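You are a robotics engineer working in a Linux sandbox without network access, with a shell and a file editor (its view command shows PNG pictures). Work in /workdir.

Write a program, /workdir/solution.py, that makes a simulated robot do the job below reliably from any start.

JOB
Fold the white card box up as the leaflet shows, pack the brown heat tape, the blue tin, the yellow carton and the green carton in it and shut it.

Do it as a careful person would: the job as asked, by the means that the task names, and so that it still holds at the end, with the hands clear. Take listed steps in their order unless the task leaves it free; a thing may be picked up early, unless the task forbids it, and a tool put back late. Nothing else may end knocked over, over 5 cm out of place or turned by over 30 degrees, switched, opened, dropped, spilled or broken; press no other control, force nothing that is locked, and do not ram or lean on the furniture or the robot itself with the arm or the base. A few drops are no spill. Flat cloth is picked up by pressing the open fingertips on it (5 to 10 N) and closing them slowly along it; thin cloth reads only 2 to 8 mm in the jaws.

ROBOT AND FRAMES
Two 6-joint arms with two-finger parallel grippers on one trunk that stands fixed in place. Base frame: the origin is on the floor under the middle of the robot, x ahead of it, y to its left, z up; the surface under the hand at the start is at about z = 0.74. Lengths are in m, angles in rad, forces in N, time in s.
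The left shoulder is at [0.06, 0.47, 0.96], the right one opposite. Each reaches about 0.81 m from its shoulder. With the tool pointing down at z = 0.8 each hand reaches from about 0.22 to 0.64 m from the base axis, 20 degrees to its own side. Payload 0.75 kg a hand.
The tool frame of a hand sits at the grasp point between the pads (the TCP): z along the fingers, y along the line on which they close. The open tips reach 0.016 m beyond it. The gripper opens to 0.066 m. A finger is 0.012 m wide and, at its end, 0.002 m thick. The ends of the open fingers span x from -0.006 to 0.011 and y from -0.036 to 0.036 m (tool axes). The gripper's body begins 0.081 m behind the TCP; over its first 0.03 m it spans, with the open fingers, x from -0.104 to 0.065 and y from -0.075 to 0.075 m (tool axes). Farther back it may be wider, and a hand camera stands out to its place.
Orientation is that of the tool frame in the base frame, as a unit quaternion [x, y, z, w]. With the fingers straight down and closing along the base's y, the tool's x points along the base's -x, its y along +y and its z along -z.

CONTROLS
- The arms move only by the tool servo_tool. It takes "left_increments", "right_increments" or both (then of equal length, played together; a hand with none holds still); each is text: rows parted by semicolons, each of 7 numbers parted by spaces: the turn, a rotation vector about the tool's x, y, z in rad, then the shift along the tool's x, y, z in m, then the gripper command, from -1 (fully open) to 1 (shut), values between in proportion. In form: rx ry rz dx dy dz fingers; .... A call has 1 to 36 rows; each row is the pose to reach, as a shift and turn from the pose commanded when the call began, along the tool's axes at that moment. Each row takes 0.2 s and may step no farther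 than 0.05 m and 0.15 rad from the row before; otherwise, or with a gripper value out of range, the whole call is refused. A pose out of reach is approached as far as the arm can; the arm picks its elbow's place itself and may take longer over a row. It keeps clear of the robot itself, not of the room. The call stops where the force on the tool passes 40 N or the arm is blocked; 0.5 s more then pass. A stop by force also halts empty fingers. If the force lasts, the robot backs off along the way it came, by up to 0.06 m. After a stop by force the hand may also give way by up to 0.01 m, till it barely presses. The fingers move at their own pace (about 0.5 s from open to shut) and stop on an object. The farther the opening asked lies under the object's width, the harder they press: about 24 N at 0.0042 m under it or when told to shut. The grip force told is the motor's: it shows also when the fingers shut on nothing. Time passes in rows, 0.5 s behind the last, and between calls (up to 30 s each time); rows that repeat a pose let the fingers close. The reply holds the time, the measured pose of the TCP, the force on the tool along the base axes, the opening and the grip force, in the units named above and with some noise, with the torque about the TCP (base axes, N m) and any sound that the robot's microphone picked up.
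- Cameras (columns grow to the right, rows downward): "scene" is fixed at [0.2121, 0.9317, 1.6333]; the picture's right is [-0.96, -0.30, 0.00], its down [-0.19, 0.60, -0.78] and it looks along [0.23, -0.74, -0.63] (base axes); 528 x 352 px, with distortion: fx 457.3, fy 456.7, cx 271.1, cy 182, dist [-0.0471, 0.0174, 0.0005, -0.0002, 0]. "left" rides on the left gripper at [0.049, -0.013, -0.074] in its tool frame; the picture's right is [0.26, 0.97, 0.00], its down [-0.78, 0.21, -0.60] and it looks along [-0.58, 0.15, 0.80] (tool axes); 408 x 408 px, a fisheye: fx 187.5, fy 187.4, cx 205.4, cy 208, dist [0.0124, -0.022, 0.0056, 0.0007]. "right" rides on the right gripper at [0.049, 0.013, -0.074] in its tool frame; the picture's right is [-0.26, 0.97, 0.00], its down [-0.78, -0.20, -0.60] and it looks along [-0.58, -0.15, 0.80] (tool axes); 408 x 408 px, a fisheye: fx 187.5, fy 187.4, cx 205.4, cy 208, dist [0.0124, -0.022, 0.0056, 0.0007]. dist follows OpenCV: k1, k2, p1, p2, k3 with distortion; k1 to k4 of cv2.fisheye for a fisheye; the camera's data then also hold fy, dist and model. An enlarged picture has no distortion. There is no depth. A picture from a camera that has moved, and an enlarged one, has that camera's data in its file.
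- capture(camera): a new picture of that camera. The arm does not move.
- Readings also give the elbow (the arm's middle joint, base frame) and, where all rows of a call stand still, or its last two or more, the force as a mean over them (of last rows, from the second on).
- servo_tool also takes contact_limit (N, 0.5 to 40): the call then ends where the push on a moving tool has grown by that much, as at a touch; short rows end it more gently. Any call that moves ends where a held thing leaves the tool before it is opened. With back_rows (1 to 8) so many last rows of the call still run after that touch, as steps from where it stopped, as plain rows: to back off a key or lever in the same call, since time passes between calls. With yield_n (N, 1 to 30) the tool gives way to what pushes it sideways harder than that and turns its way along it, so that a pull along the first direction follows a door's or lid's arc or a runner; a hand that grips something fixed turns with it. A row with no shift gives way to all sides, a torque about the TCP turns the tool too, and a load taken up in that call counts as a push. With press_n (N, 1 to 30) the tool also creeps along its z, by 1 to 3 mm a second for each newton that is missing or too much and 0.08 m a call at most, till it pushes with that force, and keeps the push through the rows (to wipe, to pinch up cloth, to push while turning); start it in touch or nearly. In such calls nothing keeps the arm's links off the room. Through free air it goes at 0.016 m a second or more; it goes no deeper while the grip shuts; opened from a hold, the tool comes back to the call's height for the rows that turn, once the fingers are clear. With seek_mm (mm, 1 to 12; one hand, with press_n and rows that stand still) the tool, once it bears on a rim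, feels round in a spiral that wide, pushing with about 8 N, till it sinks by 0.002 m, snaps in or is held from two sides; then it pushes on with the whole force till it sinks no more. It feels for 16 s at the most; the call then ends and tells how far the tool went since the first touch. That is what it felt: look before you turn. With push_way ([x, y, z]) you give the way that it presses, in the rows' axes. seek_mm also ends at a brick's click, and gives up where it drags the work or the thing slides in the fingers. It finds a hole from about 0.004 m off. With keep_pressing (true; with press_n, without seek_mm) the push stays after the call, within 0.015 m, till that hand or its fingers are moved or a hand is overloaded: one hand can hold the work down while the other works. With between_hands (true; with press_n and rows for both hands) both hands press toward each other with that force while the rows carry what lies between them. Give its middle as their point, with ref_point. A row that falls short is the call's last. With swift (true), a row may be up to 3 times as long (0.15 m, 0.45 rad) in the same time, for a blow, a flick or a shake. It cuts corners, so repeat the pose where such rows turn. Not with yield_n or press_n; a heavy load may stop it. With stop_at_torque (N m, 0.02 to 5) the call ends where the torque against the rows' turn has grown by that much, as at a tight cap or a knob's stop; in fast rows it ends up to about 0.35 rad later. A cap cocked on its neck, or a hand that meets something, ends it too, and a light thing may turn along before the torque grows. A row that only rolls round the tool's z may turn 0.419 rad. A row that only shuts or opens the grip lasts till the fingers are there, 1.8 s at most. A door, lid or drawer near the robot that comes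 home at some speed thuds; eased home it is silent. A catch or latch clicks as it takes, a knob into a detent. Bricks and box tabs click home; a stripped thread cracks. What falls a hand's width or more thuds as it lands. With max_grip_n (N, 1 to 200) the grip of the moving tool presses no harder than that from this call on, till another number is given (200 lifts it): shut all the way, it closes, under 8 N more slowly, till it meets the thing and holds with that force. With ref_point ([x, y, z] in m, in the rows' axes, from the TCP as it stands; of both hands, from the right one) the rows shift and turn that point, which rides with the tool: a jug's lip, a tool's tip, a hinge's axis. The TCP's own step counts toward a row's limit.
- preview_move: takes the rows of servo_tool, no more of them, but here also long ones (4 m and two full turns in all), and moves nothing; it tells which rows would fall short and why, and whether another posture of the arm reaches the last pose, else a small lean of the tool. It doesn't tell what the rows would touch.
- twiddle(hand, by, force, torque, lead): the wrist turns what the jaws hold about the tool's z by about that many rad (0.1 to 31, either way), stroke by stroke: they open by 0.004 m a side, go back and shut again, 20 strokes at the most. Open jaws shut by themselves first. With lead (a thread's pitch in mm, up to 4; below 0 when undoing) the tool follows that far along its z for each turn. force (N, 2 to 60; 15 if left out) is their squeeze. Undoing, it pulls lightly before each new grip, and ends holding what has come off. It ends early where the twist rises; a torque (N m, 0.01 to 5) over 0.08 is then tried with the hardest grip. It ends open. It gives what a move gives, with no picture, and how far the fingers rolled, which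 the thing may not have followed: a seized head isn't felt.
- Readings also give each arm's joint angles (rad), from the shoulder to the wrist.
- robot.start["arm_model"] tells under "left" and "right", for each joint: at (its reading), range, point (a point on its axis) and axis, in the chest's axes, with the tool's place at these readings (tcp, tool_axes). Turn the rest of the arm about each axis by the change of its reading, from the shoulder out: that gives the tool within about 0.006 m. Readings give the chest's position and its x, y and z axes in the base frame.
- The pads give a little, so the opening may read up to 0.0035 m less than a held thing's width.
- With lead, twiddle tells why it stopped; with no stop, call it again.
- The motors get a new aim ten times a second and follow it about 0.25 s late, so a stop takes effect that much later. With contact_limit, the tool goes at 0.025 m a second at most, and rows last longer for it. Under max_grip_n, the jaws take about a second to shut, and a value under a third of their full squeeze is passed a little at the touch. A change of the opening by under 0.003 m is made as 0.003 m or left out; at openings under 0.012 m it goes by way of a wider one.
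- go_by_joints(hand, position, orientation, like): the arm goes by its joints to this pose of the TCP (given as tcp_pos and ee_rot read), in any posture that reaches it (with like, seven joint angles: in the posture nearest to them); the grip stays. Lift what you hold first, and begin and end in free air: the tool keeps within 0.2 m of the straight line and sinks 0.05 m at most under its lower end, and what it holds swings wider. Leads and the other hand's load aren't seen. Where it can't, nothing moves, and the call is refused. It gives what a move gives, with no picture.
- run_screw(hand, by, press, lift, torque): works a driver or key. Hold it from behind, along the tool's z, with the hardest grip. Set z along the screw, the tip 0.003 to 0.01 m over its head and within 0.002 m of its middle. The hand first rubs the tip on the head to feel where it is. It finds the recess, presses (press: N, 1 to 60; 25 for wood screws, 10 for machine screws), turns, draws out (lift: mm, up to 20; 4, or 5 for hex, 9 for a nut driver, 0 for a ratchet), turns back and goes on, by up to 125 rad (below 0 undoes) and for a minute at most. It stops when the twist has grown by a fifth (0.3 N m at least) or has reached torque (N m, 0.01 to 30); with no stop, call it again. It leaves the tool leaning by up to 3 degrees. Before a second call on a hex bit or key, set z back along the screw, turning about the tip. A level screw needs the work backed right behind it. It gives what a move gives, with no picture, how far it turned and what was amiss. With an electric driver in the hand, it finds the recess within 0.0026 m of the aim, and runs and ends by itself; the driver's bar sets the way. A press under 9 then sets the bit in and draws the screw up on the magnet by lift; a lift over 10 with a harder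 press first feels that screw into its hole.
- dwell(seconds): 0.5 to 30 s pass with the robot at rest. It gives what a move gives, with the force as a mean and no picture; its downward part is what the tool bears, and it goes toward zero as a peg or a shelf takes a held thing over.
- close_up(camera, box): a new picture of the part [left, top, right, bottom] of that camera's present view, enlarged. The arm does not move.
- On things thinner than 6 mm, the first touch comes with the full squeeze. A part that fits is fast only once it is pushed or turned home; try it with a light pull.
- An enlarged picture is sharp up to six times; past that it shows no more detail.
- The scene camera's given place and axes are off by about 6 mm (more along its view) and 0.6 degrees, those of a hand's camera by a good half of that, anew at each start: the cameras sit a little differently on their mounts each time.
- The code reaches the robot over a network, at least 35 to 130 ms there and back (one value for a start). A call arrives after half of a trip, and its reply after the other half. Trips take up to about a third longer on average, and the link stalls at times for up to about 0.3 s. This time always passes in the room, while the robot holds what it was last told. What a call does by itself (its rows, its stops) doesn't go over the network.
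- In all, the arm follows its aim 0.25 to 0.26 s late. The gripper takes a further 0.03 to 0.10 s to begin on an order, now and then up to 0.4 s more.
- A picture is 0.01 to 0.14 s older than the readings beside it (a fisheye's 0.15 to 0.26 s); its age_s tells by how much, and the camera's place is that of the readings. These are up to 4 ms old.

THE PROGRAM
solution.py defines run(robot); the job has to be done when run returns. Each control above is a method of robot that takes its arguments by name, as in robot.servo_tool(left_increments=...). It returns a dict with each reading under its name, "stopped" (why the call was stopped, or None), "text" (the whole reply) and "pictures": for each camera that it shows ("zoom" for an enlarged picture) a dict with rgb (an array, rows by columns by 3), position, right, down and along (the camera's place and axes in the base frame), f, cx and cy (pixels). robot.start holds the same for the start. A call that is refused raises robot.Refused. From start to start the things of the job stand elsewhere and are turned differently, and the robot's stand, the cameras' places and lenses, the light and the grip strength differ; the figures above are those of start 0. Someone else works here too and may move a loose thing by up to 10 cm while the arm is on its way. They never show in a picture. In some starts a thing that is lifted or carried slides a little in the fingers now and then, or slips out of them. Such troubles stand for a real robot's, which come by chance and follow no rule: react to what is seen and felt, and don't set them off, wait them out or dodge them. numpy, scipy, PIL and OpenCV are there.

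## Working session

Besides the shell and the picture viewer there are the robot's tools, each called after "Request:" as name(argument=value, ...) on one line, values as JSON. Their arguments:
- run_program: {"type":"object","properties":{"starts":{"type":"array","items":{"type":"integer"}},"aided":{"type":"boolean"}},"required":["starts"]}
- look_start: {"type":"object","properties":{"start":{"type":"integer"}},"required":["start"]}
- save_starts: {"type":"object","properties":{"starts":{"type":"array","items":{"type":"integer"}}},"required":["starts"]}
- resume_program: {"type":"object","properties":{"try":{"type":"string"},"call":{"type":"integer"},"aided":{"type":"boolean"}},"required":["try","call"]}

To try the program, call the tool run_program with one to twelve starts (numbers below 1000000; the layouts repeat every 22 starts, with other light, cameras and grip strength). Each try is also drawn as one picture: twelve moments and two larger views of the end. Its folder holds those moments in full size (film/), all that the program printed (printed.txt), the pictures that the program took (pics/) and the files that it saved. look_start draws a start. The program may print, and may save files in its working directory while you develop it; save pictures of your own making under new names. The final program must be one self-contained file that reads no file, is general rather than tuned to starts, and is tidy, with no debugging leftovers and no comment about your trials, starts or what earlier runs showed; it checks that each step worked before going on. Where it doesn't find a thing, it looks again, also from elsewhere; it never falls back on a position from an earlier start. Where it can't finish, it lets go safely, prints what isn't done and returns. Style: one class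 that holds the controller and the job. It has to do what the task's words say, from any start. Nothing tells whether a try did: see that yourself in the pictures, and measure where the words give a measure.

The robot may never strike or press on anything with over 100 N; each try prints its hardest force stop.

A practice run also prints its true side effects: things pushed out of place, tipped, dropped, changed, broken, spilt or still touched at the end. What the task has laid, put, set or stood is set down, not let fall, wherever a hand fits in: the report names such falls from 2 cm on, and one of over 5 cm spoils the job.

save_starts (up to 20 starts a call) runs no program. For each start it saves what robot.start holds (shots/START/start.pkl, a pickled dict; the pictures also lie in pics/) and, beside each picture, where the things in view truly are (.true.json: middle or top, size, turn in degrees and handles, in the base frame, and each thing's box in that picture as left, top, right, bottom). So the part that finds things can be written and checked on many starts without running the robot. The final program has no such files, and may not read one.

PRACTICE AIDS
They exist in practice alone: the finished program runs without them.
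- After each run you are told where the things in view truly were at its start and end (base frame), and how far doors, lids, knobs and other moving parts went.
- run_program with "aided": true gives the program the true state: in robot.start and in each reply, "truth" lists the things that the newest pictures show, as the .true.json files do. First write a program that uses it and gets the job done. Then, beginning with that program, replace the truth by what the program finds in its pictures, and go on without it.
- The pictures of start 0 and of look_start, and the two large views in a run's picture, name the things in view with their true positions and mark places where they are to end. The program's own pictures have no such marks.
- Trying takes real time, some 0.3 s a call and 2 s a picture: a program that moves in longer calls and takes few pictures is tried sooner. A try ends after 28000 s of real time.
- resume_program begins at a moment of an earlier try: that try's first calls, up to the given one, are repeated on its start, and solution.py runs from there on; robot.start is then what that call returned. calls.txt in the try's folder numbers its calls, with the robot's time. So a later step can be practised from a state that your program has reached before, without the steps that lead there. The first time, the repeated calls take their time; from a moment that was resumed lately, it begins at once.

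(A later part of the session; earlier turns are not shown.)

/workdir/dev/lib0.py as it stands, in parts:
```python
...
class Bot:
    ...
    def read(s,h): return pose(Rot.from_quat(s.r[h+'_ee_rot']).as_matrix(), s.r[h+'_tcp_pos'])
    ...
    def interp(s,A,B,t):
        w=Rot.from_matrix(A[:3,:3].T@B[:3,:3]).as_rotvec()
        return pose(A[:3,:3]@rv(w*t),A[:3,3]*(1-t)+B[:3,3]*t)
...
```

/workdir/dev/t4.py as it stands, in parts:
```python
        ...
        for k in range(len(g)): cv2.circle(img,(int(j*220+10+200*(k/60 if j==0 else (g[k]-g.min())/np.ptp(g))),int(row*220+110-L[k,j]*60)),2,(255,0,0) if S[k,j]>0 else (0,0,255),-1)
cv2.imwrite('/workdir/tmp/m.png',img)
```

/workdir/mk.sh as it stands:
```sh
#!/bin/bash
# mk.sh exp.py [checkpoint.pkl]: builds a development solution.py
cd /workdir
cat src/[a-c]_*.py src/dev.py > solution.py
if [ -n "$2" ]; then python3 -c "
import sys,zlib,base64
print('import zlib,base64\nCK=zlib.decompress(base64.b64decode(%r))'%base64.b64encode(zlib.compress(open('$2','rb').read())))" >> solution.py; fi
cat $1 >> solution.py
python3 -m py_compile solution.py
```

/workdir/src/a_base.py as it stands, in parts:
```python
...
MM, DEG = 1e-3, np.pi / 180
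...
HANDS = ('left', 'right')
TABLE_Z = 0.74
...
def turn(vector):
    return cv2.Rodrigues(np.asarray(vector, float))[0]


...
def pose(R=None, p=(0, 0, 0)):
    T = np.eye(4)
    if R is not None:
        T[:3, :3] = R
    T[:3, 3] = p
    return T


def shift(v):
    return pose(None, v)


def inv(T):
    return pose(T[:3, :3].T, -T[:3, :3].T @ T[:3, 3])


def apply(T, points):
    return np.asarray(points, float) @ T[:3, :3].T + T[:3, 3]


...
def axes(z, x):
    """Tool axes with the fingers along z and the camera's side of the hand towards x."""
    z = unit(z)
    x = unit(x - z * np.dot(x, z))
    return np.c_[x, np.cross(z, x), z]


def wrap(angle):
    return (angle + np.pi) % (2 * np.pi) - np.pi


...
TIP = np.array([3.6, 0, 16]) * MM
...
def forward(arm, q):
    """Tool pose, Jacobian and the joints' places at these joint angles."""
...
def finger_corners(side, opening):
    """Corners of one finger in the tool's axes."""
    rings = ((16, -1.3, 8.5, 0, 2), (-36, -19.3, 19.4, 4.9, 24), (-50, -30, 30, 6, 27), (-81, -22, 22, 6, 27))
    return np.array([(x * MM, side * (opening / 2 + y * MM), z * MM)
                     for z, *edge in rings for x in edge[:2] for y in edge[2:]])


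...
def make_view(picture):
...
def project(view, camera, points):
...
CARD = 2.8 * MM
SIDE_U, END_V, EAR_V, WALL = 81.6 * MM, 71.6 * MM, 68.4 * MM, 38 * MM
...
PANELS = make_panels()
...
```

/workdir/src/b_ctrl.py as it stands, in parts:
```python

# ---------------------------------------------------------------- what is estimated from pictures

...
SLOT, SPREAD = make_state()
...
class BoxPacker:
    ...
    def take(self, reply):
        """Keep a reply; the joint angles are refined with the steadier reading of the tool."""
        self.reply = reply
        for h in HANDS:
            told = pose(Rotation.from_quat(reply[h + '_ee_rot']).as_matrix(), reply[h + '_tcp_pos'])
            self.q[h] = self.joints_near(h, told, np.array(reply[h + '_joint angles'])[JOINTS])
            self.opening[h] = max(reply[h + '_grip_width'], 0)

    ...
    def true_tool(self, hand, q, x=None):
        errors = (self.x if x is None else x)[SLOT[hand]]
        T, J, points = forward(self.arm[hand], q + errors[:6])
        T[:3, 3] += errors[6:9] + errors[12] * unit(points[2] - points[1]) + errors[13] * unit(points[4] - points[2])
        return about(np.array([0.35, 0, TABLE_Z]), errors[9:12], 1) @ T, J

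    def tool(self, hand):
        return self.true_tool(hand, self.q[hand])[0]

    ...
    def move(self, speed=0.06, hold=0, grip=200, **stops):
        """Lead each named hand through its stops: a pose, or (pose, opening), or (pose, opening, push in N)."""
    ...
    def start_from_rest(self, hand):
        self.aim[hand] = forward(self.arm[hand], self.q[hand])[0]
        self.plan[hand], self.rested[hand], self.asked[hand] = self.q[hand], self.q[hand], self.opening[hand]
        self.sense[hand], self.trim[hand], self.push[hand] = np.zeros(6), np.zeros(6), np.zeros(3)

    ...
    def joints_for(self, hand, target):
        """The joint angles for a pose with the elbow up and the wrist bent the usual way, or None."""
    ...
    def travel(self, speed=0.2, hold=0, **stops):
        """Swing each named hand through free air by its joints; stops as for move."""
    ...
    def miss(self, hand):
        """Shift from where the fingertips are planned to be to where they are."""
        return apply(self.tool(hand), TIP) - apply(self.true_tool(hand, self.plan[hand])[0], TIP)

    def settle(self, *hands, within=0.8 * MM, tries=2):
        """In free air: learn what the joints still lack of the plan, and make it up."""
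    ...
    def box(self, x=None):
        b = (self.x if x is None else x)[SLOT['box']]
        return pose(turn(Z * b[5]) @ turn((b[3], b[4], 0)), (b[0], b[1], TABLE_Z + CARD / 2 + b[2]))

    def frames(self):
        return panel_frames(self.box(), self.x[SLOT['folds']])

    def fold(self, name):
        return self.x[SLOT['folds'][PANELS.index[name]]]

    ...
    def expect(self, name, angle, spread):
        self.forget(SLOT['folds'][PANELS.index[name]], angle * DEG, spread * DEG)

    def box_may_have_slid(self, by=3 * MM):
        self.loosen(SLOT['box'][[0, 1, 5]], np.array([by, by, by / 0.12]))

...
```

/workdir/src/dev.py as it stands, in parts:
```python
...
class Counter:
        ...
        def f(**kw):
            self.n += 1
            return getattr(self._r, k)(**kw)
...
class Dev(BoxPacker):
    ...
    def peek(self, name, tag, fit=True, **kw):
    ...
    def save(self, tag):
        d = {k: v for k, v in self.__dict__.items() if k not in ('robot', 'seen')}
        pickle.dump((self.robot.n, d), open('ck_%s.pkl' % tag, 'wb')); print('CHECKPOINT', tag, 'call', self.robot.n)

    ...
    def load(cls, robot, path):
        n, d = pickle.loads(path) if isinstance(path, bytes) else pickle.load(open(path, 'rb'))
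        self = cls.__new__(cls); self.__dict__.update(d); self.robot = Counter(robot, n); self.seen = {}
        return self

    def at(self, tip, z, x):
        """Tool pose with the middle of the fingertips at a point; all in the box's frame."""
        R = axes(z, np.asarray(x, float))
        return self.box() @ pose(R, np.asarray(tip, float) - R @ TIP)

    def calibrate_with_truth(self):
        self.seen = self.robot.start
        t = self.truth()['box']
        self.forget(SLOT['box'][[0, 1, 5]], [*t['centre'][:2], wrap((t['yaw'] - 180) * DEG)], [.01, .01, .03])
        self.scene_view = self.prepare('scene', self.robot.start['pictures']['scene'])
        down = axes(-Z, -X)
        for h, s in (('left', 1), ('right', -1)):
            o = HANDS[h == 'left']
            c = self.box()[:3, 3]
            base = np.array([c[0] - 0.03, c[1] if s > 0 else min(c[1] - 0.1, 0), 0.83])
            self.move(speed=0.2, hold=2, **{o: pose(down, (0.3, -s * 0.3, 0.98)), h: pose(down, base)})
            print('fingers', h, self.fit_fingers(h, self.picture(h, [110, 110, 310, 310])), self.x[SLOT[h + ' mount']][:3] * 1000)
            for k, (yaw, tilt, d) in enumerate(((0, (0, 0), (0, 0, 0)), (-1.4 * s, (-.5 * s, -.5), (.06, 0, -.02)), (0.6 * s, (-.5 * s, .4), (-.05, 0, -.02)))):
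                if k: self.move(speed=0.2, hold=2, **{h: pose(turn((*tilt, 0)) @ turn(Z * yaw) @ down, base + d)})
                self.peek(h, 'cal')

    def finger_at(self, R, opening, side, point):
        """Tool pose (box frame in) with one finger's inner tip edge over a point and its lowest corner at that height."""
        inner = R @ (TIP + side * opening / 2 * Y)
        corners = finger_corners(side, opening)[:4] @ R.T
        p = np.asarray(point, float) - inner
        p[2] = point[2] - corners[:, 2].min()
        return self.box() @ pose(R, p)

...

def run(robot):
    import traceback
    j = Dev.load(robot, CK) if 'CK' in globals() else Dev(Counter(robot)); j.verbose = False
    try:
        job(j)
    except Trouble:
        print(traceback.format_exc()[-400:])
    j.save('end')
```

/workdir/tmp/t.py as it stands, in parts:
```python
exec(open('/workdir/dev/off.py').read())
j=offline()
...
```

View /workdir/runs/025_start7/film.png

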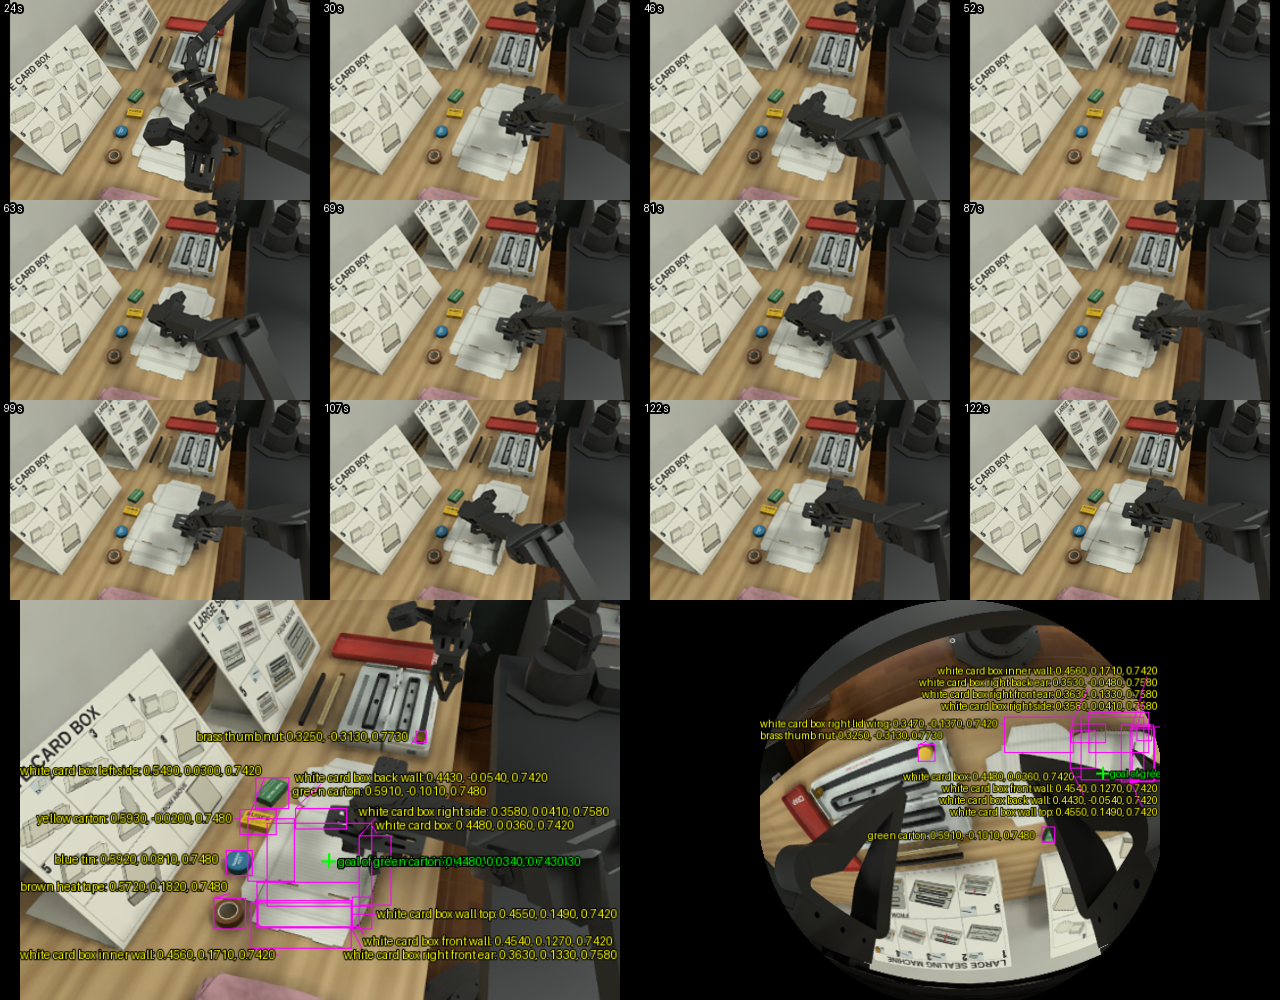

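```bash
cd /workdir && cat > exp/e9.py <<'EOF'
def job(j):
    j.verbose = False
    def lean(a): return np.array([0, np.sin(a * DEG), -np.cos(a * DEG)])
    hold = lambda h, push=0 * Z: (j.at((-.02, -.10, h), lean(30), -Y), .06, push)
    def tip(a, r=.027, off=0):
        p = np.array([-SIDE_U, 0.01, 0]) + turn(Y * a * DEG) @ np.array([-r, 0, -CARD / 2 - 2 * MM - off])
        return j.at(p, lean(-25), Y)
    j.move(speed=.12, hold=1, left=[shift(Z * .03) @ j.tool('left'), (j.at((-.135, .01, .07), lean(-25), Y), 0)])
    j.travel(right=hold(.05)[:2])
    j.move(speed=.04, hold=1, right=[hold(.005), hold(.001, -15 * Z)], left=j.at((-.125, .01, .027), lean(-25), Y))
    j.peek('left', 'start', fit=False)
    j.save('held')
    now = 75
    for a, wait in ((100, 0), (112, 0), (112, 10), (130, 0), (130, 0), (150, 0), (150, 10), (170, 0)):
        j.move(speed=.04, hold=2, left=[tip(t) for t in np.linspace(max(now, 90), a, 5)])
        j.settle('left', tries=2)
        j.peek('left', 'at%d' % a, fit=False); print('    F', j.reply['left_force'], j.miss('left') * 1000, j.miss('right') * 1000)
        if wait:
            j.take(j.robot.dwell(seconds=wait)); j.peek('left', 'waited', fit=False)
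        j.trim['left'] *= 0
        rest = .65 * (a - 16)
        j.move(speed=.04, hold=2, left=[tip(t) for t in np.linspace(a, max(90, rest), 4)] + [j.at((-.125 if a < 150 else -.11, .01, .027), lean(-25), Y)])
        j.peek('left', 'rest', fit=False)
        now = j.fold('side-') / DEG
    j.take(j.robot.dwell(seconds=20)); j.peek('left', 'later', fit=False)
EOF
./mk.sh exp/e9.py runs/025_start7/ck_end.pkl
```

```text
(no output)
```

Request:
resume_program(try="025_start7", call=58, aided=true)

```text
start 7: the program ran to its end; ended at 240 s after 58 calls; force stops 0; side effects: spares box back is still touched; picture: runs/026_start7/film.png
truly, at the start (base frame, m): white card box middle [0.401, 0.051, 0.741], turned 175.0 degrees; brown heat tape middle [0.572, 0.182, 0.748], turned -19.0 degrees; white card box inside top [0.401, 0.05, 0.743], turned 175.0 degrees; blue tin middle [0.584, 0.081, 0.748], turned -91.0 degrees; yellow carton middle [0.565, -0.011, 0.748], turned -175.0 degrees; green carton middle [0.591, -0.101, 0.748], turned 74.0 degrees; white card box right lid wing middle [0.295, -0.119, 0.741], turned to 0.0 degrees (shut 90.0, open 0.0); white card box lid middle [0.386, -0.124, 0.741], turned to 0.0 degrees (shut 90.0, open 0.0); white card box lid flap middle [0.379, -0.205, 0.741], turned to 0.0 degrees (shut 90.0, open 0.0); white card box right back ear middle [0.293, -0.03, 0.741], turned to 0.0 degrees (shut 90.0, open 0.0); white card box back wall middle [0.393, -0.039, 0.741], turned to -0.0 degrees (shut 90.0, open 0.0); brass thumb nut middle [0.325, -0.313, 0.773], turned -90.0 degrees; white card box right front ear middle [0.309, 0.151, 0.741], turned to 0.0 degrees (shut 90.0, open 0.0); white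 card box left lid wing middle [0.476, -0.135, 0.741], turned to 0.0 degrees (shut 90.0, open 0.0); white card box wall top middle [0.411, 0.164, 0.741], turned to 0.0 degrees (shut 90.0, open 0.0); white card box front wall middle [0.409, 0.142, 0.741], turned to -0.0 degrees (shut 90.0, open 0.0)
truly, at the end (base frame, m): white card box middle [0.451, 0.037, 0.742], turned 177.0 degrees; brown heat tape middle [0.572, 0.182, 0.748], turned -19.0 degrees; white card box inside top [0.451, 0.035, 0.743], turned 177.0 degrees; blue tin middle [0.595, 0.08, 0.748], turned -87.0 degrees; yellow carton middle [0.595, -0.02, 0.748], turned 177.0 degrees; green carton middle [0.591, -0.101, 0.748], turned 74.0 degrees; white card box back wall middle [0.445, -0.054, 0.741], turned to -0.2 degrees (shut 90.0, open 0.0); white card box right side middle [0.367, 0.042, 0.761], turned to 83.7 degrees (shut 90.0, open 0.0); white card box right back ear middle [0.36, -0.048, 0.76], turned to -6.1 degrees (shut 90.0, open 0.0); white card box lid middle [0.44, -0.139, 0.742], turned to 1.1 degrees (shut 90.0, open 0.0); white card box right front ear middle [0.373, 0.133, 0.76], turned to -0.7 degrees (shut 90.0, open 0.0); white card box right lid wing middle [0.349, -0.136, 0.742], turned to 0.3 degrees (shut 90.0, open 0.0); white card box left back ear middle [0.545, -0.059, 0.742], turned to 0.2 degrees (shut 90.0, open 0.0); white card box left lid wing middle [0.531, -0.147, 0.742], turned to 0.1 degrees (shut 90.0, open 0.0); white card box front wall middle [0.456, 0.127, 0.742], turned to 0.2 degrees (shut 90.0, open 0.0); white card box wall top middle [0.458, 0.149, 0.742], turned to -0.0 degrees (shut 90.0, open 0.0)
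truly, parts that move: white card box right lid wing turns from 90 (shut) to 0 (open) degrees: 0 at the start, 0 to 0.3 on the way, 0.3 at the end; white card box lid turns from 90 (shut) to 0 (open) degrees: 0 at the start, -0.2 to 1.1 on the way, 1.1 at the end; white card box lid flap turns from 90 (shut) to 0 (open) degrees: 0 at the start, 0 to 0 on the way, -0 at the end; white card box right back ear turns from 90 (shut) to 0 (open) degrees: 0 at the start, -17.4 to 0.1 on the way, -6.1 at the end; white card box back wall turns from 90 (shut) to 0 (open) degrees: -0 at the start, -0.2 to 0.2 on the way, -0.2 at the end; white card box right front ear turns from 90 (shut) to 0 (open) degrees: 0 at the start, -12.1 to 0.1 on the way, -0.7 at the end; white card box left lid wing turns from 90 (shut) to 0 (open) degrees: 0 at the start, 0 to 0.1 on the way, 0.1 at the end; white card box wall top turns from 90 (shut) to 0 (open) degrees: 0 at the start, 0 to 0 on the way, -0 at the end
#62 start box 448.1 36.1 -3.3 (T [448.0  36.0 742.0] -3 tilt 0) | side- 62/T62
CHECKPOINT held call 62
#66 at100 box 448.1 36.1 -3.3 (T [448.0  36.0 741.0] -3 tilt 0) | side- 100/T100
    F [-1.1, -0.6, 6.1] [-2.0 -1.0 -0.6] [-0.9 -2.3  1.7]
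#68 rest box 448.1 36.1 -3.3 (T [448.0  37.0 742.0] -3 tilt 0) | side- 62/T62
#72 at112 box 448.1 36.1 -3.3 (T [448.0  37.0 741.0] -3 tilt 0) | side- 110/T110
    F [0.5, -2.1, 6.7] [-0.7 -1.1 -0.3] [-0.6 -2.1  1.7]
#74 rest box 448.1 36.1 -3.3 (T [448.0  37.0 742.0] -3 tilt 0) | side- 63/T63
#78 at112 box 448.1 36.1 -3.3 (T [448.0  37.0 741.0] -3 tilt 0) | side- 110/T110
    F [0.6, -2.2, 7.3] [ 0.3 -1.5  1.0] [-0.6 -2.0  1.7]
#80 waited box 448.1 36.1 -3.3 (T [448.0  37.0 742.0] -3 tilt 0) | side- 110/T110
#82 rest box 448.1 36.1 -3.3 (T [448.0  37.0 742.0] -3 tilt 0) | side- 64/T64
#86 at130 box 448.1 36.1 -3.3 (T [449.0  37.0 742.0] -3 tilt 0) | side- 121/T121
    F [-6.1, -0.8, 6.5] [-3.1 -2.1 -0.0] [-0.2 -1.9  1.4]
#88 rest box 448.1 36.1 -3.3 (T [449.0  37.0 742.0] -3 tilt 0) | side- 69/T69
#92 at130 box 448.1 36.1 -3.3 (T [449.0  37.0 742.0] -3 tilt 0) | side- 123/T123
    F [-1.5, -2.1, 5.7] [-2.6 -1.3 -0.4] [-0.2 -1.8  1.4]
#94 rest box 448.1 36.1 -3.3 (T [449.0  37.0 742.0] -3 tilt 0) | side- 71/T71
#98 at150 box 448.1 36.1 -3.3 (T [449.0  37.0 741.0] -3 tilt 0) | side- 140/T140 | front ear- -6/T-6 | back ear- -16/T-16
    F [-3.2, -3.6, 11.0] [-3.1 -4.3  1.7] [ 0.1 -1.9  1.4]
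#100 rest box 448.1 36.1 -3.3 (T [449.0  37.0 742.0] -3 tilt 0) | side- 79/T79 | back ear- -3/T-3
#104 at150 box 448.1 36.1 -3.3 (T [449.0  37.0 741.0] -3 tilt 0) | side- 139/T139 | front ear- -6/T-6 | back ear- -15/T-15
    F [-3.0, -1.7, 10.6] [-3.2 -3.7  1.5] [ 0.1 -1.8  1.6]
#106 waited box 448.1 36.1 -3.3 (T [449.0  37.0 741.0] -3 tilt 0) | side- 140/T140 | front ear- -12/T-12 | back ear- -17/T-17
#108 rest box 448.1 36.1 -3.3 (T [449.0  37.0 742.0] -3 tilt 0) | side- 83/T83 | back ear- -6/T-6
#112 at170 box 448.1 36.1 -3.3 (T [451.0  36.0 741.0] -4 tilt 0) | side- 141/T141 | front ear- -10/T-10 | back ear- -17/T-17
    F [-16.1, 10.3, 31.1] [-6.9 -7.3  8.0] [ 1.0 -2.2  1.4]
#114 rest box 448.1 36.1 -3.3 (T [451.0  36.0 742.0] -4 tilt 0) | side- 84/T84 | back ear- -6/T-6
#116 later box 448.1 36.1 -3.3 (T [451.0  37.0 742.0] -3 tilt 0) | side- 84/T84 | back ear- -6/T-6
CHECKPOINT end call 116
```

```bash
cd /workdir
cat dev/off.py; cat > src/c_job.py <<'EOF'

    # ------------------------------------------------------------ holding the box down

    def at(self, tip, R):
        """Tool pose with the middle of the fingertips at a point; both given in the box's frame."""
        return self.box() @ pose(R, np.asarray(tip, float) - R @ TIP)

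    def leaning(self, hand, lean):
        """Tool axes in the box's frame for a hand that leans towards its own shoulder, its jaws across the box."""
        side = 1 if hand == 'left' else -1
        return axes((0, -side * np.sin(lean * DEG), -np.cos(lean * DEG)), side * Y)

    def hold_down(self, hand, u, v, lean=35, opening=40 * MM, force=15):
        R = self.leaning(hand, lean)
        low = (finger_corners(1, opening)[:4] - TIP) @ R[2]
        above, near, on = (self.at((u, v, CARD / 2 - low.min() + h), R) for h in (60 * MM, 5 * MM, 0))
        self.reach(hand, above, opening)
        self.move(speed=0.08, **{hand: near})
        self.move(speed=0.02, hold=1, **{hand: [on, (on, opening, -force * Z)]})

    def let_go(self, hand, rise=60 * MM):
        self.play({hand: [(self.plan[hand], self.asked[hand], self.push[hand] * t) for t in (0.6, 0.3, 0)]})
        self.move(speed=0.1, **{hand: shift(rise * Z) @ self.planned(hand)})

    def planned(self, hand):
        return self.true_tool(hand, self.plan[hand])[0]

    def reach(self, hand, target, opening, clear=TABLE_Z + 0.07, hold=0):
        """Go through free air to a pose, by way of a height that clears the box."""
        stops = [shift(max(clear - apply(T, TIP)[2], 0) * Z) @ T for T in (self.planned(hand), target)]
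        self.travel(hold=hold, **{hand: [stops[0], (stops[1], opening), (target, opening)]})

    # ------------------------------------------------------------ working at a crease

    def crease(self, name, along=0.0, towards=Y, lean=0.0):
        """A frame on a panel's crease: x leads out over the flat panel, z is the inner side of the panel it hangs on.

        The hand's camera is to be on the side of the box's direction `towards`, and the hand leans that way."""
        i = PANELS.index[name]
        way = PANELS.way[i]
        frame = self.frames()[PANELS.parent[i]] @ pose(np.c_[way, np.cross(Z, way), Z], PANELS.pivot[i])
        facing = np.sign(frame[:3, 1] @ self.box()[:3, :3] @ towards)
        return SimpleNamespace(frame=frame @ shift(facing * along * Y), outer=facing, inner=-facing,
                               upright=axes((0, -facing * np.sin(lean * DEG), -np.cos(lean * DEG)), facing * Y))

    def footed(self, crease, roll, opening, finger, out, height):
        """Tool pose rolled over the crease, with one fingertip this far out from it and this high."""
        R = turn(-Y * roll * DEG) @ crease.upright
        place = out * X - R @ (TIP + finger * opening / 2 * Y)
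        place[2] = height - (finger_corners(finger, opening)[:4] @ R[2]).min()
        return crease.frame @ pose(R, place)

    def ease(self, hand):
        """Take the push and the squeeze off a hand where it stands."""
        opening = self.opening[hand] + 2 * MM
        self.play({hand: [(self.plan[hand], opening, self.push[hand] * t) for t in (1, 0.6, 0.3, 0)]})

    def lever_up(self, hand, crease, width, start, high=38):
        """One stroke: a finger pins the card inside the crease, the other grips the panel's rim and rolls it up."""
        inset, low = 9 * MM, -2.5
        squeeze, press = 16, -17 * Z

        def rim(roll, angle):
            corner = turn(-Y * angle * DEG) @ (width, 0, -CARD / 2) - (-inset, 0, CARD / 2)
            across, _, up = turn(Y * roll * DEG) @ corner
            return across - 0.095 * max(up, 0), up

        def stroke(roll):
            angles = np.arange(roll, roll + 90)
            opening = rim(roll, angles[np.argmin([abs(rim(roll, a)[1] - rim(low, start)[1]) for a in angles])])[0]
            return self.footed(crease, roll, opening - MM, crease.inner, -inset, CARD / 2), opening - 8 * MM, press

        opening = rim(low, start)[0]
        outside = opening - inset
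        self.reach(hand, self.footed(crease, -7, opening, crease.outer, outside + 4 * MM, 15 * MM), opening)
        self.move(speed=0.02, hold=1, **{hand: [
            self.footed(crease, -7, opening, crease.outer, outside + 4 * MM, -CARD / 2),
            self.footed(crease, -6, opening, crease.outer, outside - MM, -CARD / 2),
            (self.footed(crease, low, opening, crease.inner, -inset - MM, CARD / 2), opening, press)]})
        self.play({hand: [(self.plan[hand], opening - 8 * MM, press)]}, hold=3, max_grip_n=squeeze)
        self.note('squeezed', hand, opening)
        try:
            self.move(speed=0.07, grip=squeeze, **{hand: [stroke(roll) for roll in np.linspace(0, high, 8)]})
            self.note('top', hand, stroke(high)[1] + 8 * MM)
        except Stopped as e:
            print('   stopped', e)
        wide = width + inset + 8 * MM
        self.ease(hand)
        self.move(speed=0.1, hold=2, **{hand: [
            (self.footed(crease, high - 5, wide, crease.inner, -inset - 2 * MM, 4 * MM), wide),
            self.footed(crease, 0, wide, crease.inner, -inset - 2 * MM, 25 * MM)]})

    def swing(self, hand, crease, links, shapes, torque, opening=50 * MM):
        """Carry a raised panel's rim round with the pad of the outer finger, through these angles of its creases."""
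        roll, depth = -10, 8 * MM

        def stop(angles, back=0.0, effort=1.0):
            headings = np.cumsum(angles) * DEG
            ways = np.c_[np.cos(headings), 0 * headings, np.sin(headings)]
            normal = np.cross(ways[-1], Y)
            rim = links @ ways - normal * CARD / 2
            slant = max(headings[-1], (84.4 + roll) * DEG)
            dip = min(depth, (rim[2] + CARD / 2 - 0.5 * MM) / np.sin(slant))
            out, _, height = rim - dip * np.array([np.cos(slant), 0, np.sin(slant)])
            bent = np.clip((angles[0] - shapes[0][0]) / 100, 0, 1)
            force = normal * torque * np.sqrt(bent) / (np.sum(links) - depth) - ways[-1] * np.interp(headings[-1] / DEG, (35, 70), (3, 0))
            return self.footed(crease, roll, opening, crease.outer, out + back, height), opening, effort * crease.frame[:3, :3] @ force

        first = stop(shapes[0], 6 * MM, 0)
        self.move(speed=0.08, **{hand: [(shift(20 * MM * Z) @ first[0], opening), first]})
        self.move(speed=0.04, hold=2, **{hand: [stop(shapes[0], 0, 0)] + [stop(angles) for angles in shapes]})
        return stop

    def fold_over(self, hand, name, width, angle, torque, **how):
        """Fold a panel that lies on the table, so far past upright that it springs back to about upright."""
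        if self.fold(name) < 9 * DEG:
            self.lever_up(hand, self.crease(name, **how), width, self.fold(name) / DEG)
            self.check(hand, 'levered')
        stop = self.swing(hand, self.crease(name, **how), np.array([width]), np.linspace(self.fold(name) / DEG, angle, 13)[:, None], torque)
        self.note('swung', hand)
        self.settle(hand, within=1.5 * MM)
        self.note('settled', hand)
        self.check(hand, 'over', fit=False)
        self.trim[hand] *= 0
        rest = 0.65 * (angle - 16)
        clear = stop([rest], 8 * MM, 0)[0]
        self.move(speed=0.06, hold=2, **{hand: [stop([a], 0, 0.3) for a in np.linspace(angle, rest, 5)] + [clear, shift(30 * MM * Z) @ clear]})
        self.check(hand, 'rest')
EOF
python3 - <<'EOF'
import re
s=open('/workdir/src/dev.py').read()
a=s.index('    def at(self, tip, z, x):'); b=s.index('    def calibrate_with_truth')
s=s[:a]+'''    def note(self, tag, hand, expect=None):
        B = self.box()[:3, :3].T
        print('   #%d %s %s w %.1f%s/%.0fN miss %s F %s' % (self.robot.n, tag, hand[0], self.opening[hand] * 1000, '' if expect is None else '(%.1f)' % (expect * 1000), self.reply[hand + '_grip_force'], B @ self.miss(hand) * 1000, B @ self.reply[hand + '_force']))

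    def check(self, cam, tag, fit=True):
        if fit: self.box_may_have_slid()
        return self.peek(cam, tag, fit=fit)

'''+s[b:]
a=s.index('    def finger_at'); b=s.index('def run(robot)')
s=s[:a]+'\n'+s[b:]
open('/workdir/src/dev.py','w').write(s)
EOF
cat > dev/off.py <<'EOF'
"""offline(start, box) -> a Dev whose moves are only checked for reach and clearance. usage: exec(open('dev/off.py').read())"""
import glob, pickle
exec(''.join(open(f).read() for f in sorted(glob.glob('/workdir/src/[a-c]_*.py'))) + open('/workdir/src/dev.py').read())
from scipy.spatial import ConvexHull, cKDTree
def _box(x, y, z, step=5):
    g = np.array(np.meshgrid(*[np.linspace(a, b, int((b - a) / step) + 2) for a, b in (x, y, z)])).reshape(3, -1).T
    lo, hi = g.min(0), g.max(0)
    return g[((g == lo) | (g == hi)).any(1)] * MM
BODY = {'rail': _box((-22, 22), (-75, 75), (-110, -81)), 'dummy': _box((-106, -55), (-22, 22), (-135, -84)), 'cam': _box((30, 65), (-25, 25), (-100, -66)), 'palm': _box((-40, 40), (-40, 40), (-230, -110))}
def hand_points(opening):
    out = dict(BODY)
    for s in (1, -1):
        r = finger_corners(s, opening).reshape(4, 4, 3); pts = []
        for a, b in zip(r, r[1:]):
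            for t in np.linspace(0, 1, 14):
                c = a + t * (b - a)
                for i, k in ((0, 1), (1, 3), (3, 2), (2, 0)): pts += [c[i] + w * (c[k] - c[i]) for w in (0, .25, .5, .75)]
        out['f%+d' % s] = np.array(pts)
    return out
class Off(Dev):
    quiet = False
    def play(self, routes, hold=0, **options):
        import inspect
        worst = {}
        def see(k, d, what):
            if k not in worst or d < worst[k][0]: worst[k] = (d, what)
        n = max(len(r) for r in routes.values()); self.rows += n + hold; self.robot.n += 1
        for k in range(n):
            for h, rows in routes.items():
                self.plan[h], self.asked[h], self.push[h] = rows[min(k, len(rows) - 1)]
                self.q[h], self.opening[h] = self.plan[h], max(self.asked[h], 0)
                T, _, pts = forward(self.arm[h], self.q[h])
                self.elbow = min(self.elbow, self.q[h][2]); see('wristbend', abs(self.q[h][4]) / DEG * MM, h[0]); see('elbow', self.q[h][2] / DEG * MM, h[0])
            if self.quiet or (k % 2 and k < n - 1): continue
            P = {h: {n_: apply(self.tool(h), p) for n_, p in hand_points(self.opening[h]).items()} for h in HANDS}
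            names = {h: np.concatenate([[n_] * len(p) for n_, p in P[h].items()]) for h in HANDS}
            A = {h: np.concatenate(list(P[h].values())) for h in HANDS}
            d, i = cKDTree(A['left']).query(A['right'], distance_upper_bound=.06); m = d.argmin()
            if d[m] < 1: see('hands', d[m], names['left'][i[m]] + '/' + names['right'][m])
            for h in routes:
                for n_ in BODY:
                    see('table', P[h][n_][:, 2].min() - TABLE_Z, h[0] + n_)
                    low = P[h][n_][P[h][n_][:, 2] < .842]
                    if len(low): see('stand', low[:, 0].min() - .172, h[0] + n_)
                    for i_, F in enumerate(self.frames()):
                        p = apply(inv(F), P[h][n_]); o = PANELS.outward[i_]
                        e = np.maximum((p[:, :2] @ o.T - (PANELS.outline[i_] * o).sum(1)).max(1), 0)
                        see('box', np.hypot(e, p[:, 2]).min(), h[0] + n_ + '/' + PANELS.names[i_])
        lim = {'hands': 30, 'table': 30, 'stand': 20, 'box': 15, 'wristbend': 15, 'elbow': 35}
        bad = ['%s %.0f %s' % (k, d * 1000, w) for k, (d, w) in worst.items() if d * 1000 < lim[k]]
        if bad and not self.quiet: print('  ', [f.function for f in inspect.stack()[1:4]][::-1], inspect.stack()[2].lineno, '; '.join(bad))
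    def note(self, *a, **k): pass
    def settle(self, *a, **k): pass
    def check(self, cam, tag, fit=True): pass
    def peek(self, *a, **k): pass
    def save(self, tag):
        if not self.quiet: print('--', tag, 'calls', self.robot.n, 'rows', self.rows)
def offline(start=7, box=(.39, .06, -5)):
    j = Off(Counter(SimpleNamespace(start=pickle.load(open('/workdir/shots/%d/start.pkl' % start, 'rb')), Refused=Exception)))
    j.x[SLOT['box'][[0, 1, 5]]] = box[0], box[1], box[2] * DEG
    j.rows, j.elbow = 0, 9
    for h, s in (('left', 1), ('right', -1)):
        j.q[h] = j.joints_for(h, pose(axes(-Z, s * Y), (0.3, s * 0.3, 0.98))); j.start_from_rest(h)
    return j
EOF
cat > exp/e10.py <<'EOF'
def job(j):
    if not hasattr(j, 'rested'): j.rested = dict(j.plan); j.x[SLOT['left'][8]] += 0.6 * MM
    j.reach('left', j.at((0, .08, .1), j.leaning('left', 25)), .05)
    j.hold_down('right', 0, -.04, lean=38)
    for name in ('side-', 'side+'):
        j.fold_over('left', name, 37 * MM, 135, 0.12, along=.045, lean=25)
        if 'Off' in globals(): j.expect(name, 78, 1)
        j.save(name)
EOF
python3 -c "
exec(open('dev/off.py').read()); exec(open('exp/e10.py').read())
job(offline(7,(.401,.051,-5)))"
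```

```text
# offline helper: a packer on a saved start, without a robot
import sys, pickle, numpy as np
sys.path.insert(0, '/workdir')
src = ''.join(open('/workdir/src/' + f).read() for f in sorted(__import__('os').listdir('/workdir/src')) if f.endswith('.py'))
exec(compile(src, 'src', 'exec'))
def offline(start=7, box=(0.39, 0.06, 0)):
    r = SimpleNamespace(start=pickle.load(open('/workdir/shots/%d/start.pkl' % start, 'rb')), Refused=Exception)
    j = Dev(Counter(r)); j.x[SLOT['box'][[0, 1, 5]]] = box[0], box[1], box[2] * DEG
    return j
   ['fold_over', 'lever_up', 'move'] 747 hands 9 dummy/dummy
   ['fold_over', 'lever_up', 'ease'] 752 hands 9 dummy/dummy
   ['fold_over', 'lever_up', 'move'] 753 hands 7 dummy/dummy
   ['fold_over', 'swing', 'move'] 774 wristbend 12 l
   ['fold_over', 'swing', 'move'] 775 wristbend 13 l; hands 22 dummy/dummy
   ['job', 'fold_over', 'move'] 791 hands 22 dummy/dummy
-- side- calls 13 rows 108
   ['lever_up', 'reach', 'travel'] 695 hands 20 dummy/dummyTraceback (most recent call last):
  File "<string>", line 3, in <module>
    job(offline(7,(.401,.051,-5)))
    ~~~^^^^^^^^^^^^^^^^^^^^^^^^^^^
  File "<string>", line 6, in job
  File "<string>", line 781, in fold_over
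  File "<string>", line 747, in lever_up
  File "<string>", line 423, in move
Trouble: the left hand cannot reach a place
```

```bash
cd /workdir && cat > dev/layouts.py <<'EOF'
exec(open('/workdir/dev/off.py').read())
import json
tiles=[]
for s in range(22):
    T={}
    for cam in ('scene','left','right'):
        for t in json.load(open('shots/%d/pics/000_%s.true.json'%(s,cam)))['things']: T[t['name']]=t
    st=pickle.load(open('shots/%d/start.pkl'%s,'rb')); v=make_view(st['pictures']['scene'])
    xs,ys=np.meshgrid(np.arange(.75,.15,-.0025),np.arange(.42,-.38,-.0025),indexing='ij')
    px=project(v,v.told,np.stack([xs,ys,0*xs+.74],-1)).astype(np.float32)
    im=cv2.remap(v.rgb[:,:,::-1],px[...,0],px[...,1],cv2.INTER_LINEAR)
    P=lambda x,y:(int((.42-y)/.0025),int((.75-x)/.0025))
    for x in (.2,.3,.4,.5,.6,.7): cv2.line(im,P(x,.42),P(x,.40),(0,255,255),1)
    B=pose(turn(Z*-8*DEG),(.38,.07,0))
    for o in ([(118,116),(78,154),(-78,154),(-118,116),(-118,-113),(-106,-224),(-60,-272),(60,-272),(106,-224),(118,-113)],):
        cv2.polylines(im,[np.array([P(*apply(B,(a*MM,b*MM,0))[:2]) for a,b in o])],True,(0,0,255),1)
    cv2.putText(im,str(s),(20,20),0,.7,(0,255,255),2); tiles.append(im)
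    b=T.get('white card box')
    print(s,'box',b and (b['centre'][:2],round(wrap((b['yaw']-180)*DEG)/DEG)),*['%s %s'%(n.split()[-1][:3],T[n]['centre'][:2]) for n in ('brown heat tape','blue tin','yellow carton','green carton') if n in T])
tiles+= [0*tiles[0]]*2
cv2.imwrite('tmp/m.png',np.vstack([np.hstack(tiles[i:i+6]) for i in range(0,24,6)]))
EOF
python3 dev/layouts.py
```

```text
0 box ([0.398, 0.046], -28) tap [0.617, 0.249] tin [0.586, 0.148] car [0.558, -0.007] car [0.551, -0.087]
1 box ([0.35, 0.114], -29) tap [0.553, 0.242] tin [0.555, 0.134] car [0.472, -0.051] car [0.47, -0.153]
2 box ([0.352, 0.134], -16) tap [0.574, 0.191] tin [0.549, 0.085] car [0.557, -0.015] car [0.562, -0.1]
3 box ([0.328, 0.158], 11) tap [0.544, 0.257] tin [0.514, 0.136] car [0.548, 0.042] car [0.522, -0.09]
4 box ([0.348, 0.102], -8) tap [0.591, 0.277] tin [0.525, -0.137] car [0.534, 0.057] car [0.511, -0.023]
5 box ([0.387, 0.117], -8) tap [0.576, 0.212] tin [0.576, 0.119] car [0.582, -0.018] car [0.568, -0.123]
6 box ([0.339, 0.055], -5) tap [0.485, 0.256] tin [0.569, 0.033] car [0.556, 0.141] car [0.559, -0.07]
7 box ([0.401, 0.051], -5) tap [0.572, 0.182] tin [0.584, 0.081] car [0.565, -0.011] car [0.591, -0.101]
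8 box ([0.435, 0.117], -24) tap [0.598, 0.202] tin [0.609, 0.037] car [0.551, -0.046] car [0.657, -0.188]
9 box ([0.397, 0.115], 11) tap [0.556, 0.151] tin [0.597, 0.069] car [0.598, -0.036] car [0.618, -0.167]
10 box ([0.394, 0.066], -20) tap [0.608, 0.216] tin [0.611, 0.055] car [0.581, -0.036] car [0.598, -0.166]
11 box ([0.39, 0.095], -16) tap [0.578, 0.181] tin [0.586, 0.074] car [0.542, -0.022] car [0.523, -0.118]
12 box ([0.415, 0.065], 6) tap [0.593, 0.211] tin [0.602, 0.139] car [0.584, 0.072] car [0.594, -0.055]
13 box ([0.352, 0.128], -8) tap [0.521, 0.224] tin [0.553, 0.105] car [0.51, -0.017] car [0.525, -0.091]
14 box ([0.32, 0.108], -8) tap [0.491, 0.253] tin [0.564, 0.161] car [0.554, 0.002] car [0.494, -0.068]
15 box ([0.371, 0.103], -18) tap [0.555, 0.273] tin [0.602, 0.161] car [0.576, 0.048] car [0.516, -0.056]
16 box ([0.417, 0.006], -7) tap [0.547, 0.214] tin [0.606, 0.084] car [0.585, -0.102] car [0.579, -0.197]
17 box ([0.327, 0.089], -37) tap [0.541, 0.21] tin [0.561, 0.11] car [0.554, 0.027] car [0.501, -0.15]
18 box ([0.318, 0.023], 6) tap [0.543, 0.113] tin [0.547, -0.08] car [0.498, 0.007] car [0.493, -0.179]
19 box ([0.384, 0.063], -5) tap [0.638, 0.34] tin [0.532, 0.215] car [0.556, 0.034] car [0.542, -0.162]
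20 box ([0.44, 0.133], -10) tap [0.61, 0.216] tin [0.605, 0.126] car [0.584, -0.074] car [0.542, -0.164]
21 box ([0.418, 0.12], -14) tap [0.607, 0.108] tin [0.586, 0.038] car [0.495, -0.154] car [0.587, -0.129]
```

View /workdir/tmp/m.png

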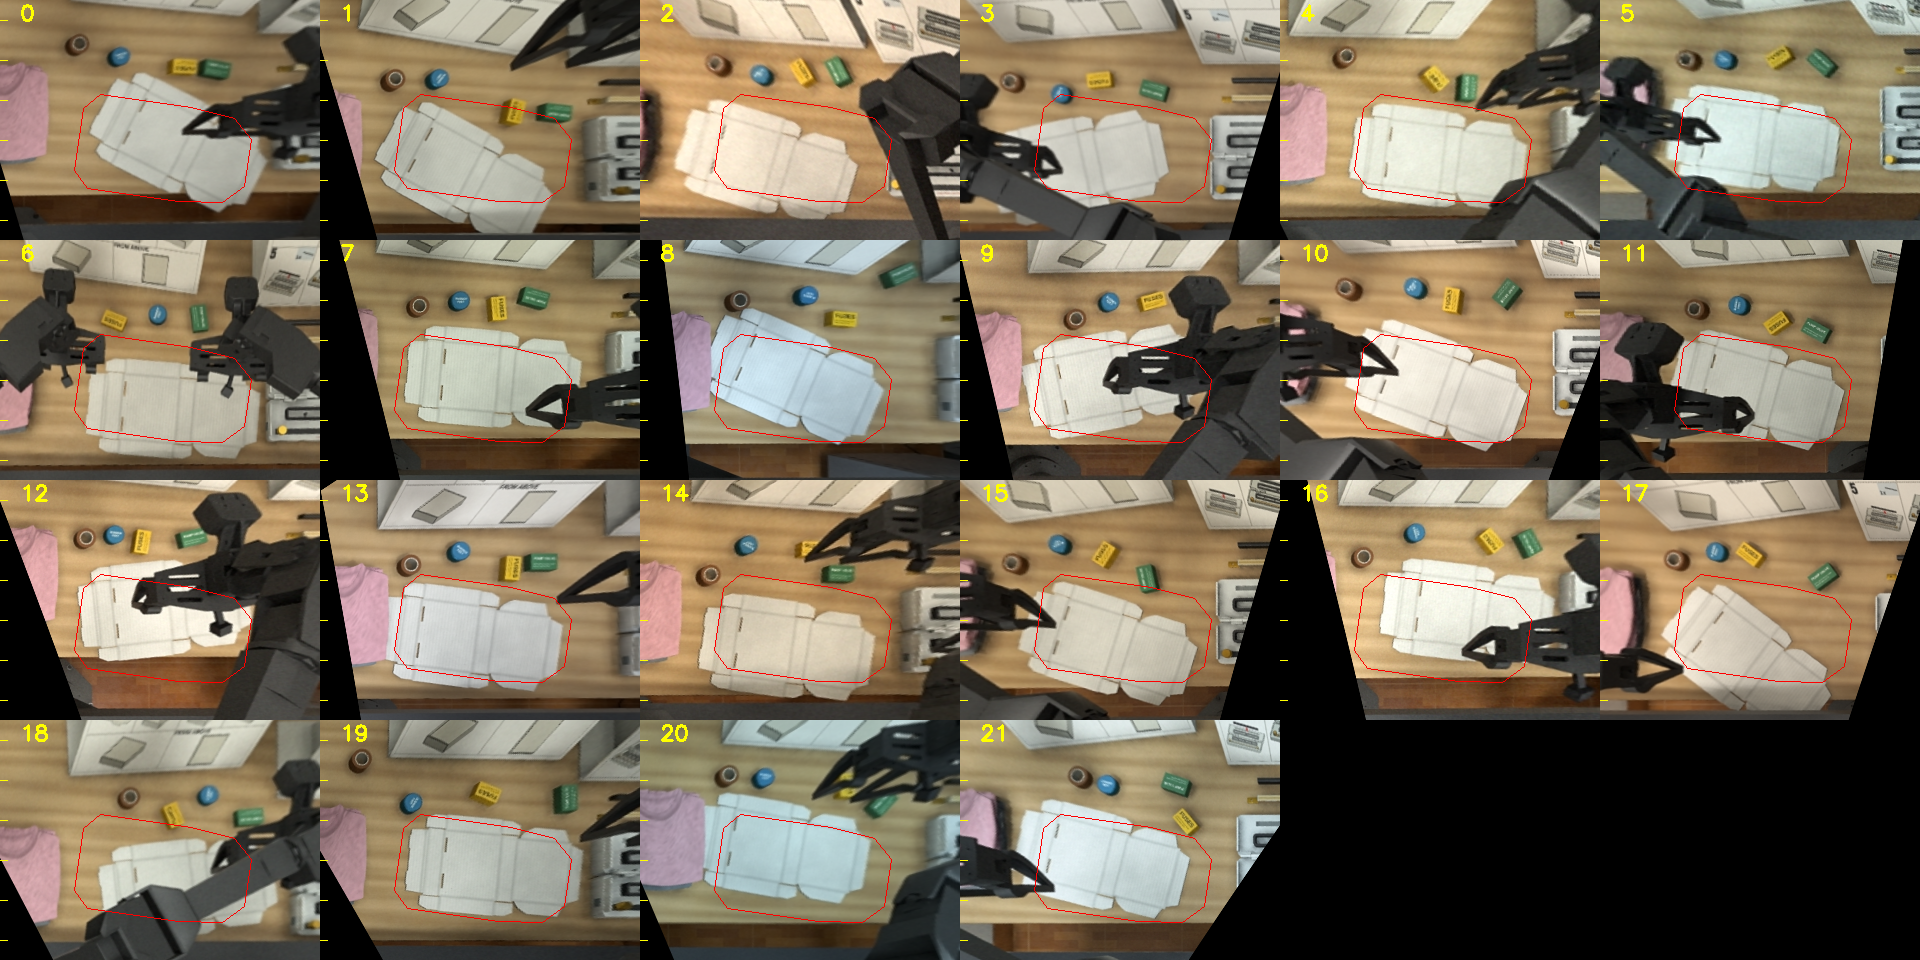

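```bash
cd /workdir && python3 - <<'EOF'
s=open('src/c_job.py').read()
a=s.index('    def fold_over')
s=s[:a]+'''    def stand_by(self, hand):
        side = 1 if hand == 'left' else -1
        self.reach(hand, pose(axes(-Z, side * Y), (0.4, 0.02 + side * 0.3, TABLE_Z + 0.13)), self.asked[hand])

    def fold_over(self, hand, name, width, angle, torque, hold, lever, **how):
        """Fold a panel that lies on the table, so far past upright that it springs back to about upright."""
        other = HANDS[hand == 'left']
        if self.fold(name) < 9 * DEG:
            self.lever_up(hand, self.crease(name, **lever), width, self.fold(name) / DEG)
            self.expect(name, 15, 8)
            self.check(hand, 'levered')
        crease = self.crease(name, **how)
        self.move(speed=0.1, **{hand: self.footed(crease, -10, 50 * MM, crease.outer, width + 6 * MM, 30 * MM)})
        self.hold_down(other, **hold)
        stop = self.swing(hand, crease, np.array([width]), np.linspace(self.fold(name) / DEG, angle, 13)[:, None], torque)
        self.note('swung', hand)
        self.settle(hand, within=1.5 * MM)
        self.note('settled', hand)
        self.check(hand, 'over', fit=False)
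        self.trim[hand] *= 0
        rest = 0.65 * (angle - 16)
        clear = stop([rest], 8 * MM, 0)[0]
        self.move(speed=0.06, hold=2, **{hand: [stop([a], 0, 0.3) for a in np.linspace(angle, rest, 5)] + [clear, shift(30 * MM * Z) @ clear]})
        self.expect(name, rest, 8)
        self.check(hand, 'rest')
        self.let_go(other)
        self.stand_by(other)
'''
open('src/c_job.py','w').write(s)
s=open('dev/off.py').read()
s=s.replace("        if bad and not self.quiet:","        for k, (d, w) in worst.items():\n            if k not in self.worst or d < self.worst[k][0]: self.worst[k] = (d, w, inspect.stack()[2].function)\n        if bad and self.talk:").replace("    quiet = False","    quiet = False; talk = True").replace("if not self.quiet: print('--'","if self.talk: print('--'").replace("j.rows, j.elbow = 0, 9","j.rows, j.elbow, j.worst = 0, 9, {}")
s+='''def scan(fn, boxes, folds={}, quiet=False):
    for b in boxes:
        j = offline(7, b); j.talk = False; j.quiet = quiet
        for n, a in folds.items(): j.expect(n, a, 1)
        try: fn(j); end = 'ok'
        except Trouble as e:
            import traceback; end = 'FAIL ' + '>'.join(f.name for f in traceback.extract_tb(e.__traceback__)[1:])
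        lim = {'hands': 30, 'table': 30, 'stand': 20, 'box': 15, 'wristbend': 25, 'elbow': 45}
        print(b, end, '; '.join('%s %.0f %s@%s' % (k, d * 1000, w, f) for k, (d, w, f) in j.worst.items() if d * 1000 < lim[k]))
'''
open('dev/off.py','w').write(s)
EOF
cat > tmp/s.py <<'EOF'
exec(open('dev/off.py').read())
boxes=[(.365,.06,0),(.40,.06,0),(.365,.03,-10),(.34,.09,0)]
for name,u in (('side-',.02),('side+',-.02)):
  for ll,sl in ((0,12),(10,20)):
    print(name,ll,sl)
    scan(lambda j:j.fold_over('left',name,37*MM,135,.12,hold=dict(u=u,v=-.05,lean=38),lever=dict(along=.04,lean=ll),along=.05,lean=sl),boxes)
EOF
time python3 tmp/s.py
```

```text
side- 0 12
(0.365, 0.06, 0) ok wristbend 20 l@swing; stand 3 lrail@swing
(0.4, 0.06, 0) ok wristbend 22 l@swing
(0.365, 0.03, -10) ok wristbend 20 r@hold_down; stand 11 lrail@lever_up
(0.34, 0.09, 0) ok wristbend 16 l@swing; stand -22 lrail@swing
side- 10 20
(0.365, 0.06, 0) ok wristbend 9 l@swing; stand 3 lrail@swing
(0.4, 0.06, 0) ok wristbend 12 l@swing
(0.365, 0.03, -10) ok wristbend 14 l@swing; stand 14 lrail@lever_up
(0.34, 0.09, 0) ok wristbend 5 l@swing; stand -22 lrail@swing
side+ 0 12
(0.365, 0.06, 0) ok 
(0.4, 0.06, 0) FAIL <lambda>>fold_over>lever_up>reach>travel 
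(0.365, 0.03, -10) FAIL <lambda>>fold_over>lever_up>reach>travel 
(0.34, 0.09, 0) ok wristbend 23 r@hold_down
side+ 10 20
(0.365, 0.06, 0) ok wristbend 22 l@lever_up
(0.4, 0.06, 0) ok wristbend 21 l@lever_up
(0.365, 0.03, -10) ok wristbend 17 r@hold_down; elbow 36 l@reach
(0.34, 0.09, 0) ok wristbend 18 l@lever_up
real	0m20.777s
user	0m20.787s
sys	0m0.116s
```

```bash
cd /workdir && cat > exp/e10.py <<'EOF'
def job(j):
    if not hasattr(j, 'rested'): j.rested = dict(j.plan); j.x[SLOT['left'][8]] += 0.6 * MM
    j.stand_by('right')
    for name, u, ll, sl in (('side-', .02, 3, 12), ('side+', -.02, 14, 22)):
        j.fold_over('left', name, 37 * MM, 135, 0.12, hold=dict(u=u, v=-.05, lean=36), lever=dict(along=.04, lean=ll), along=.05, lean=sl)
        j.save(name)
EOF
./mk.sh exp/e10.py runs/011_start7/ck_cal.pkl
```

```text
(no output)
```

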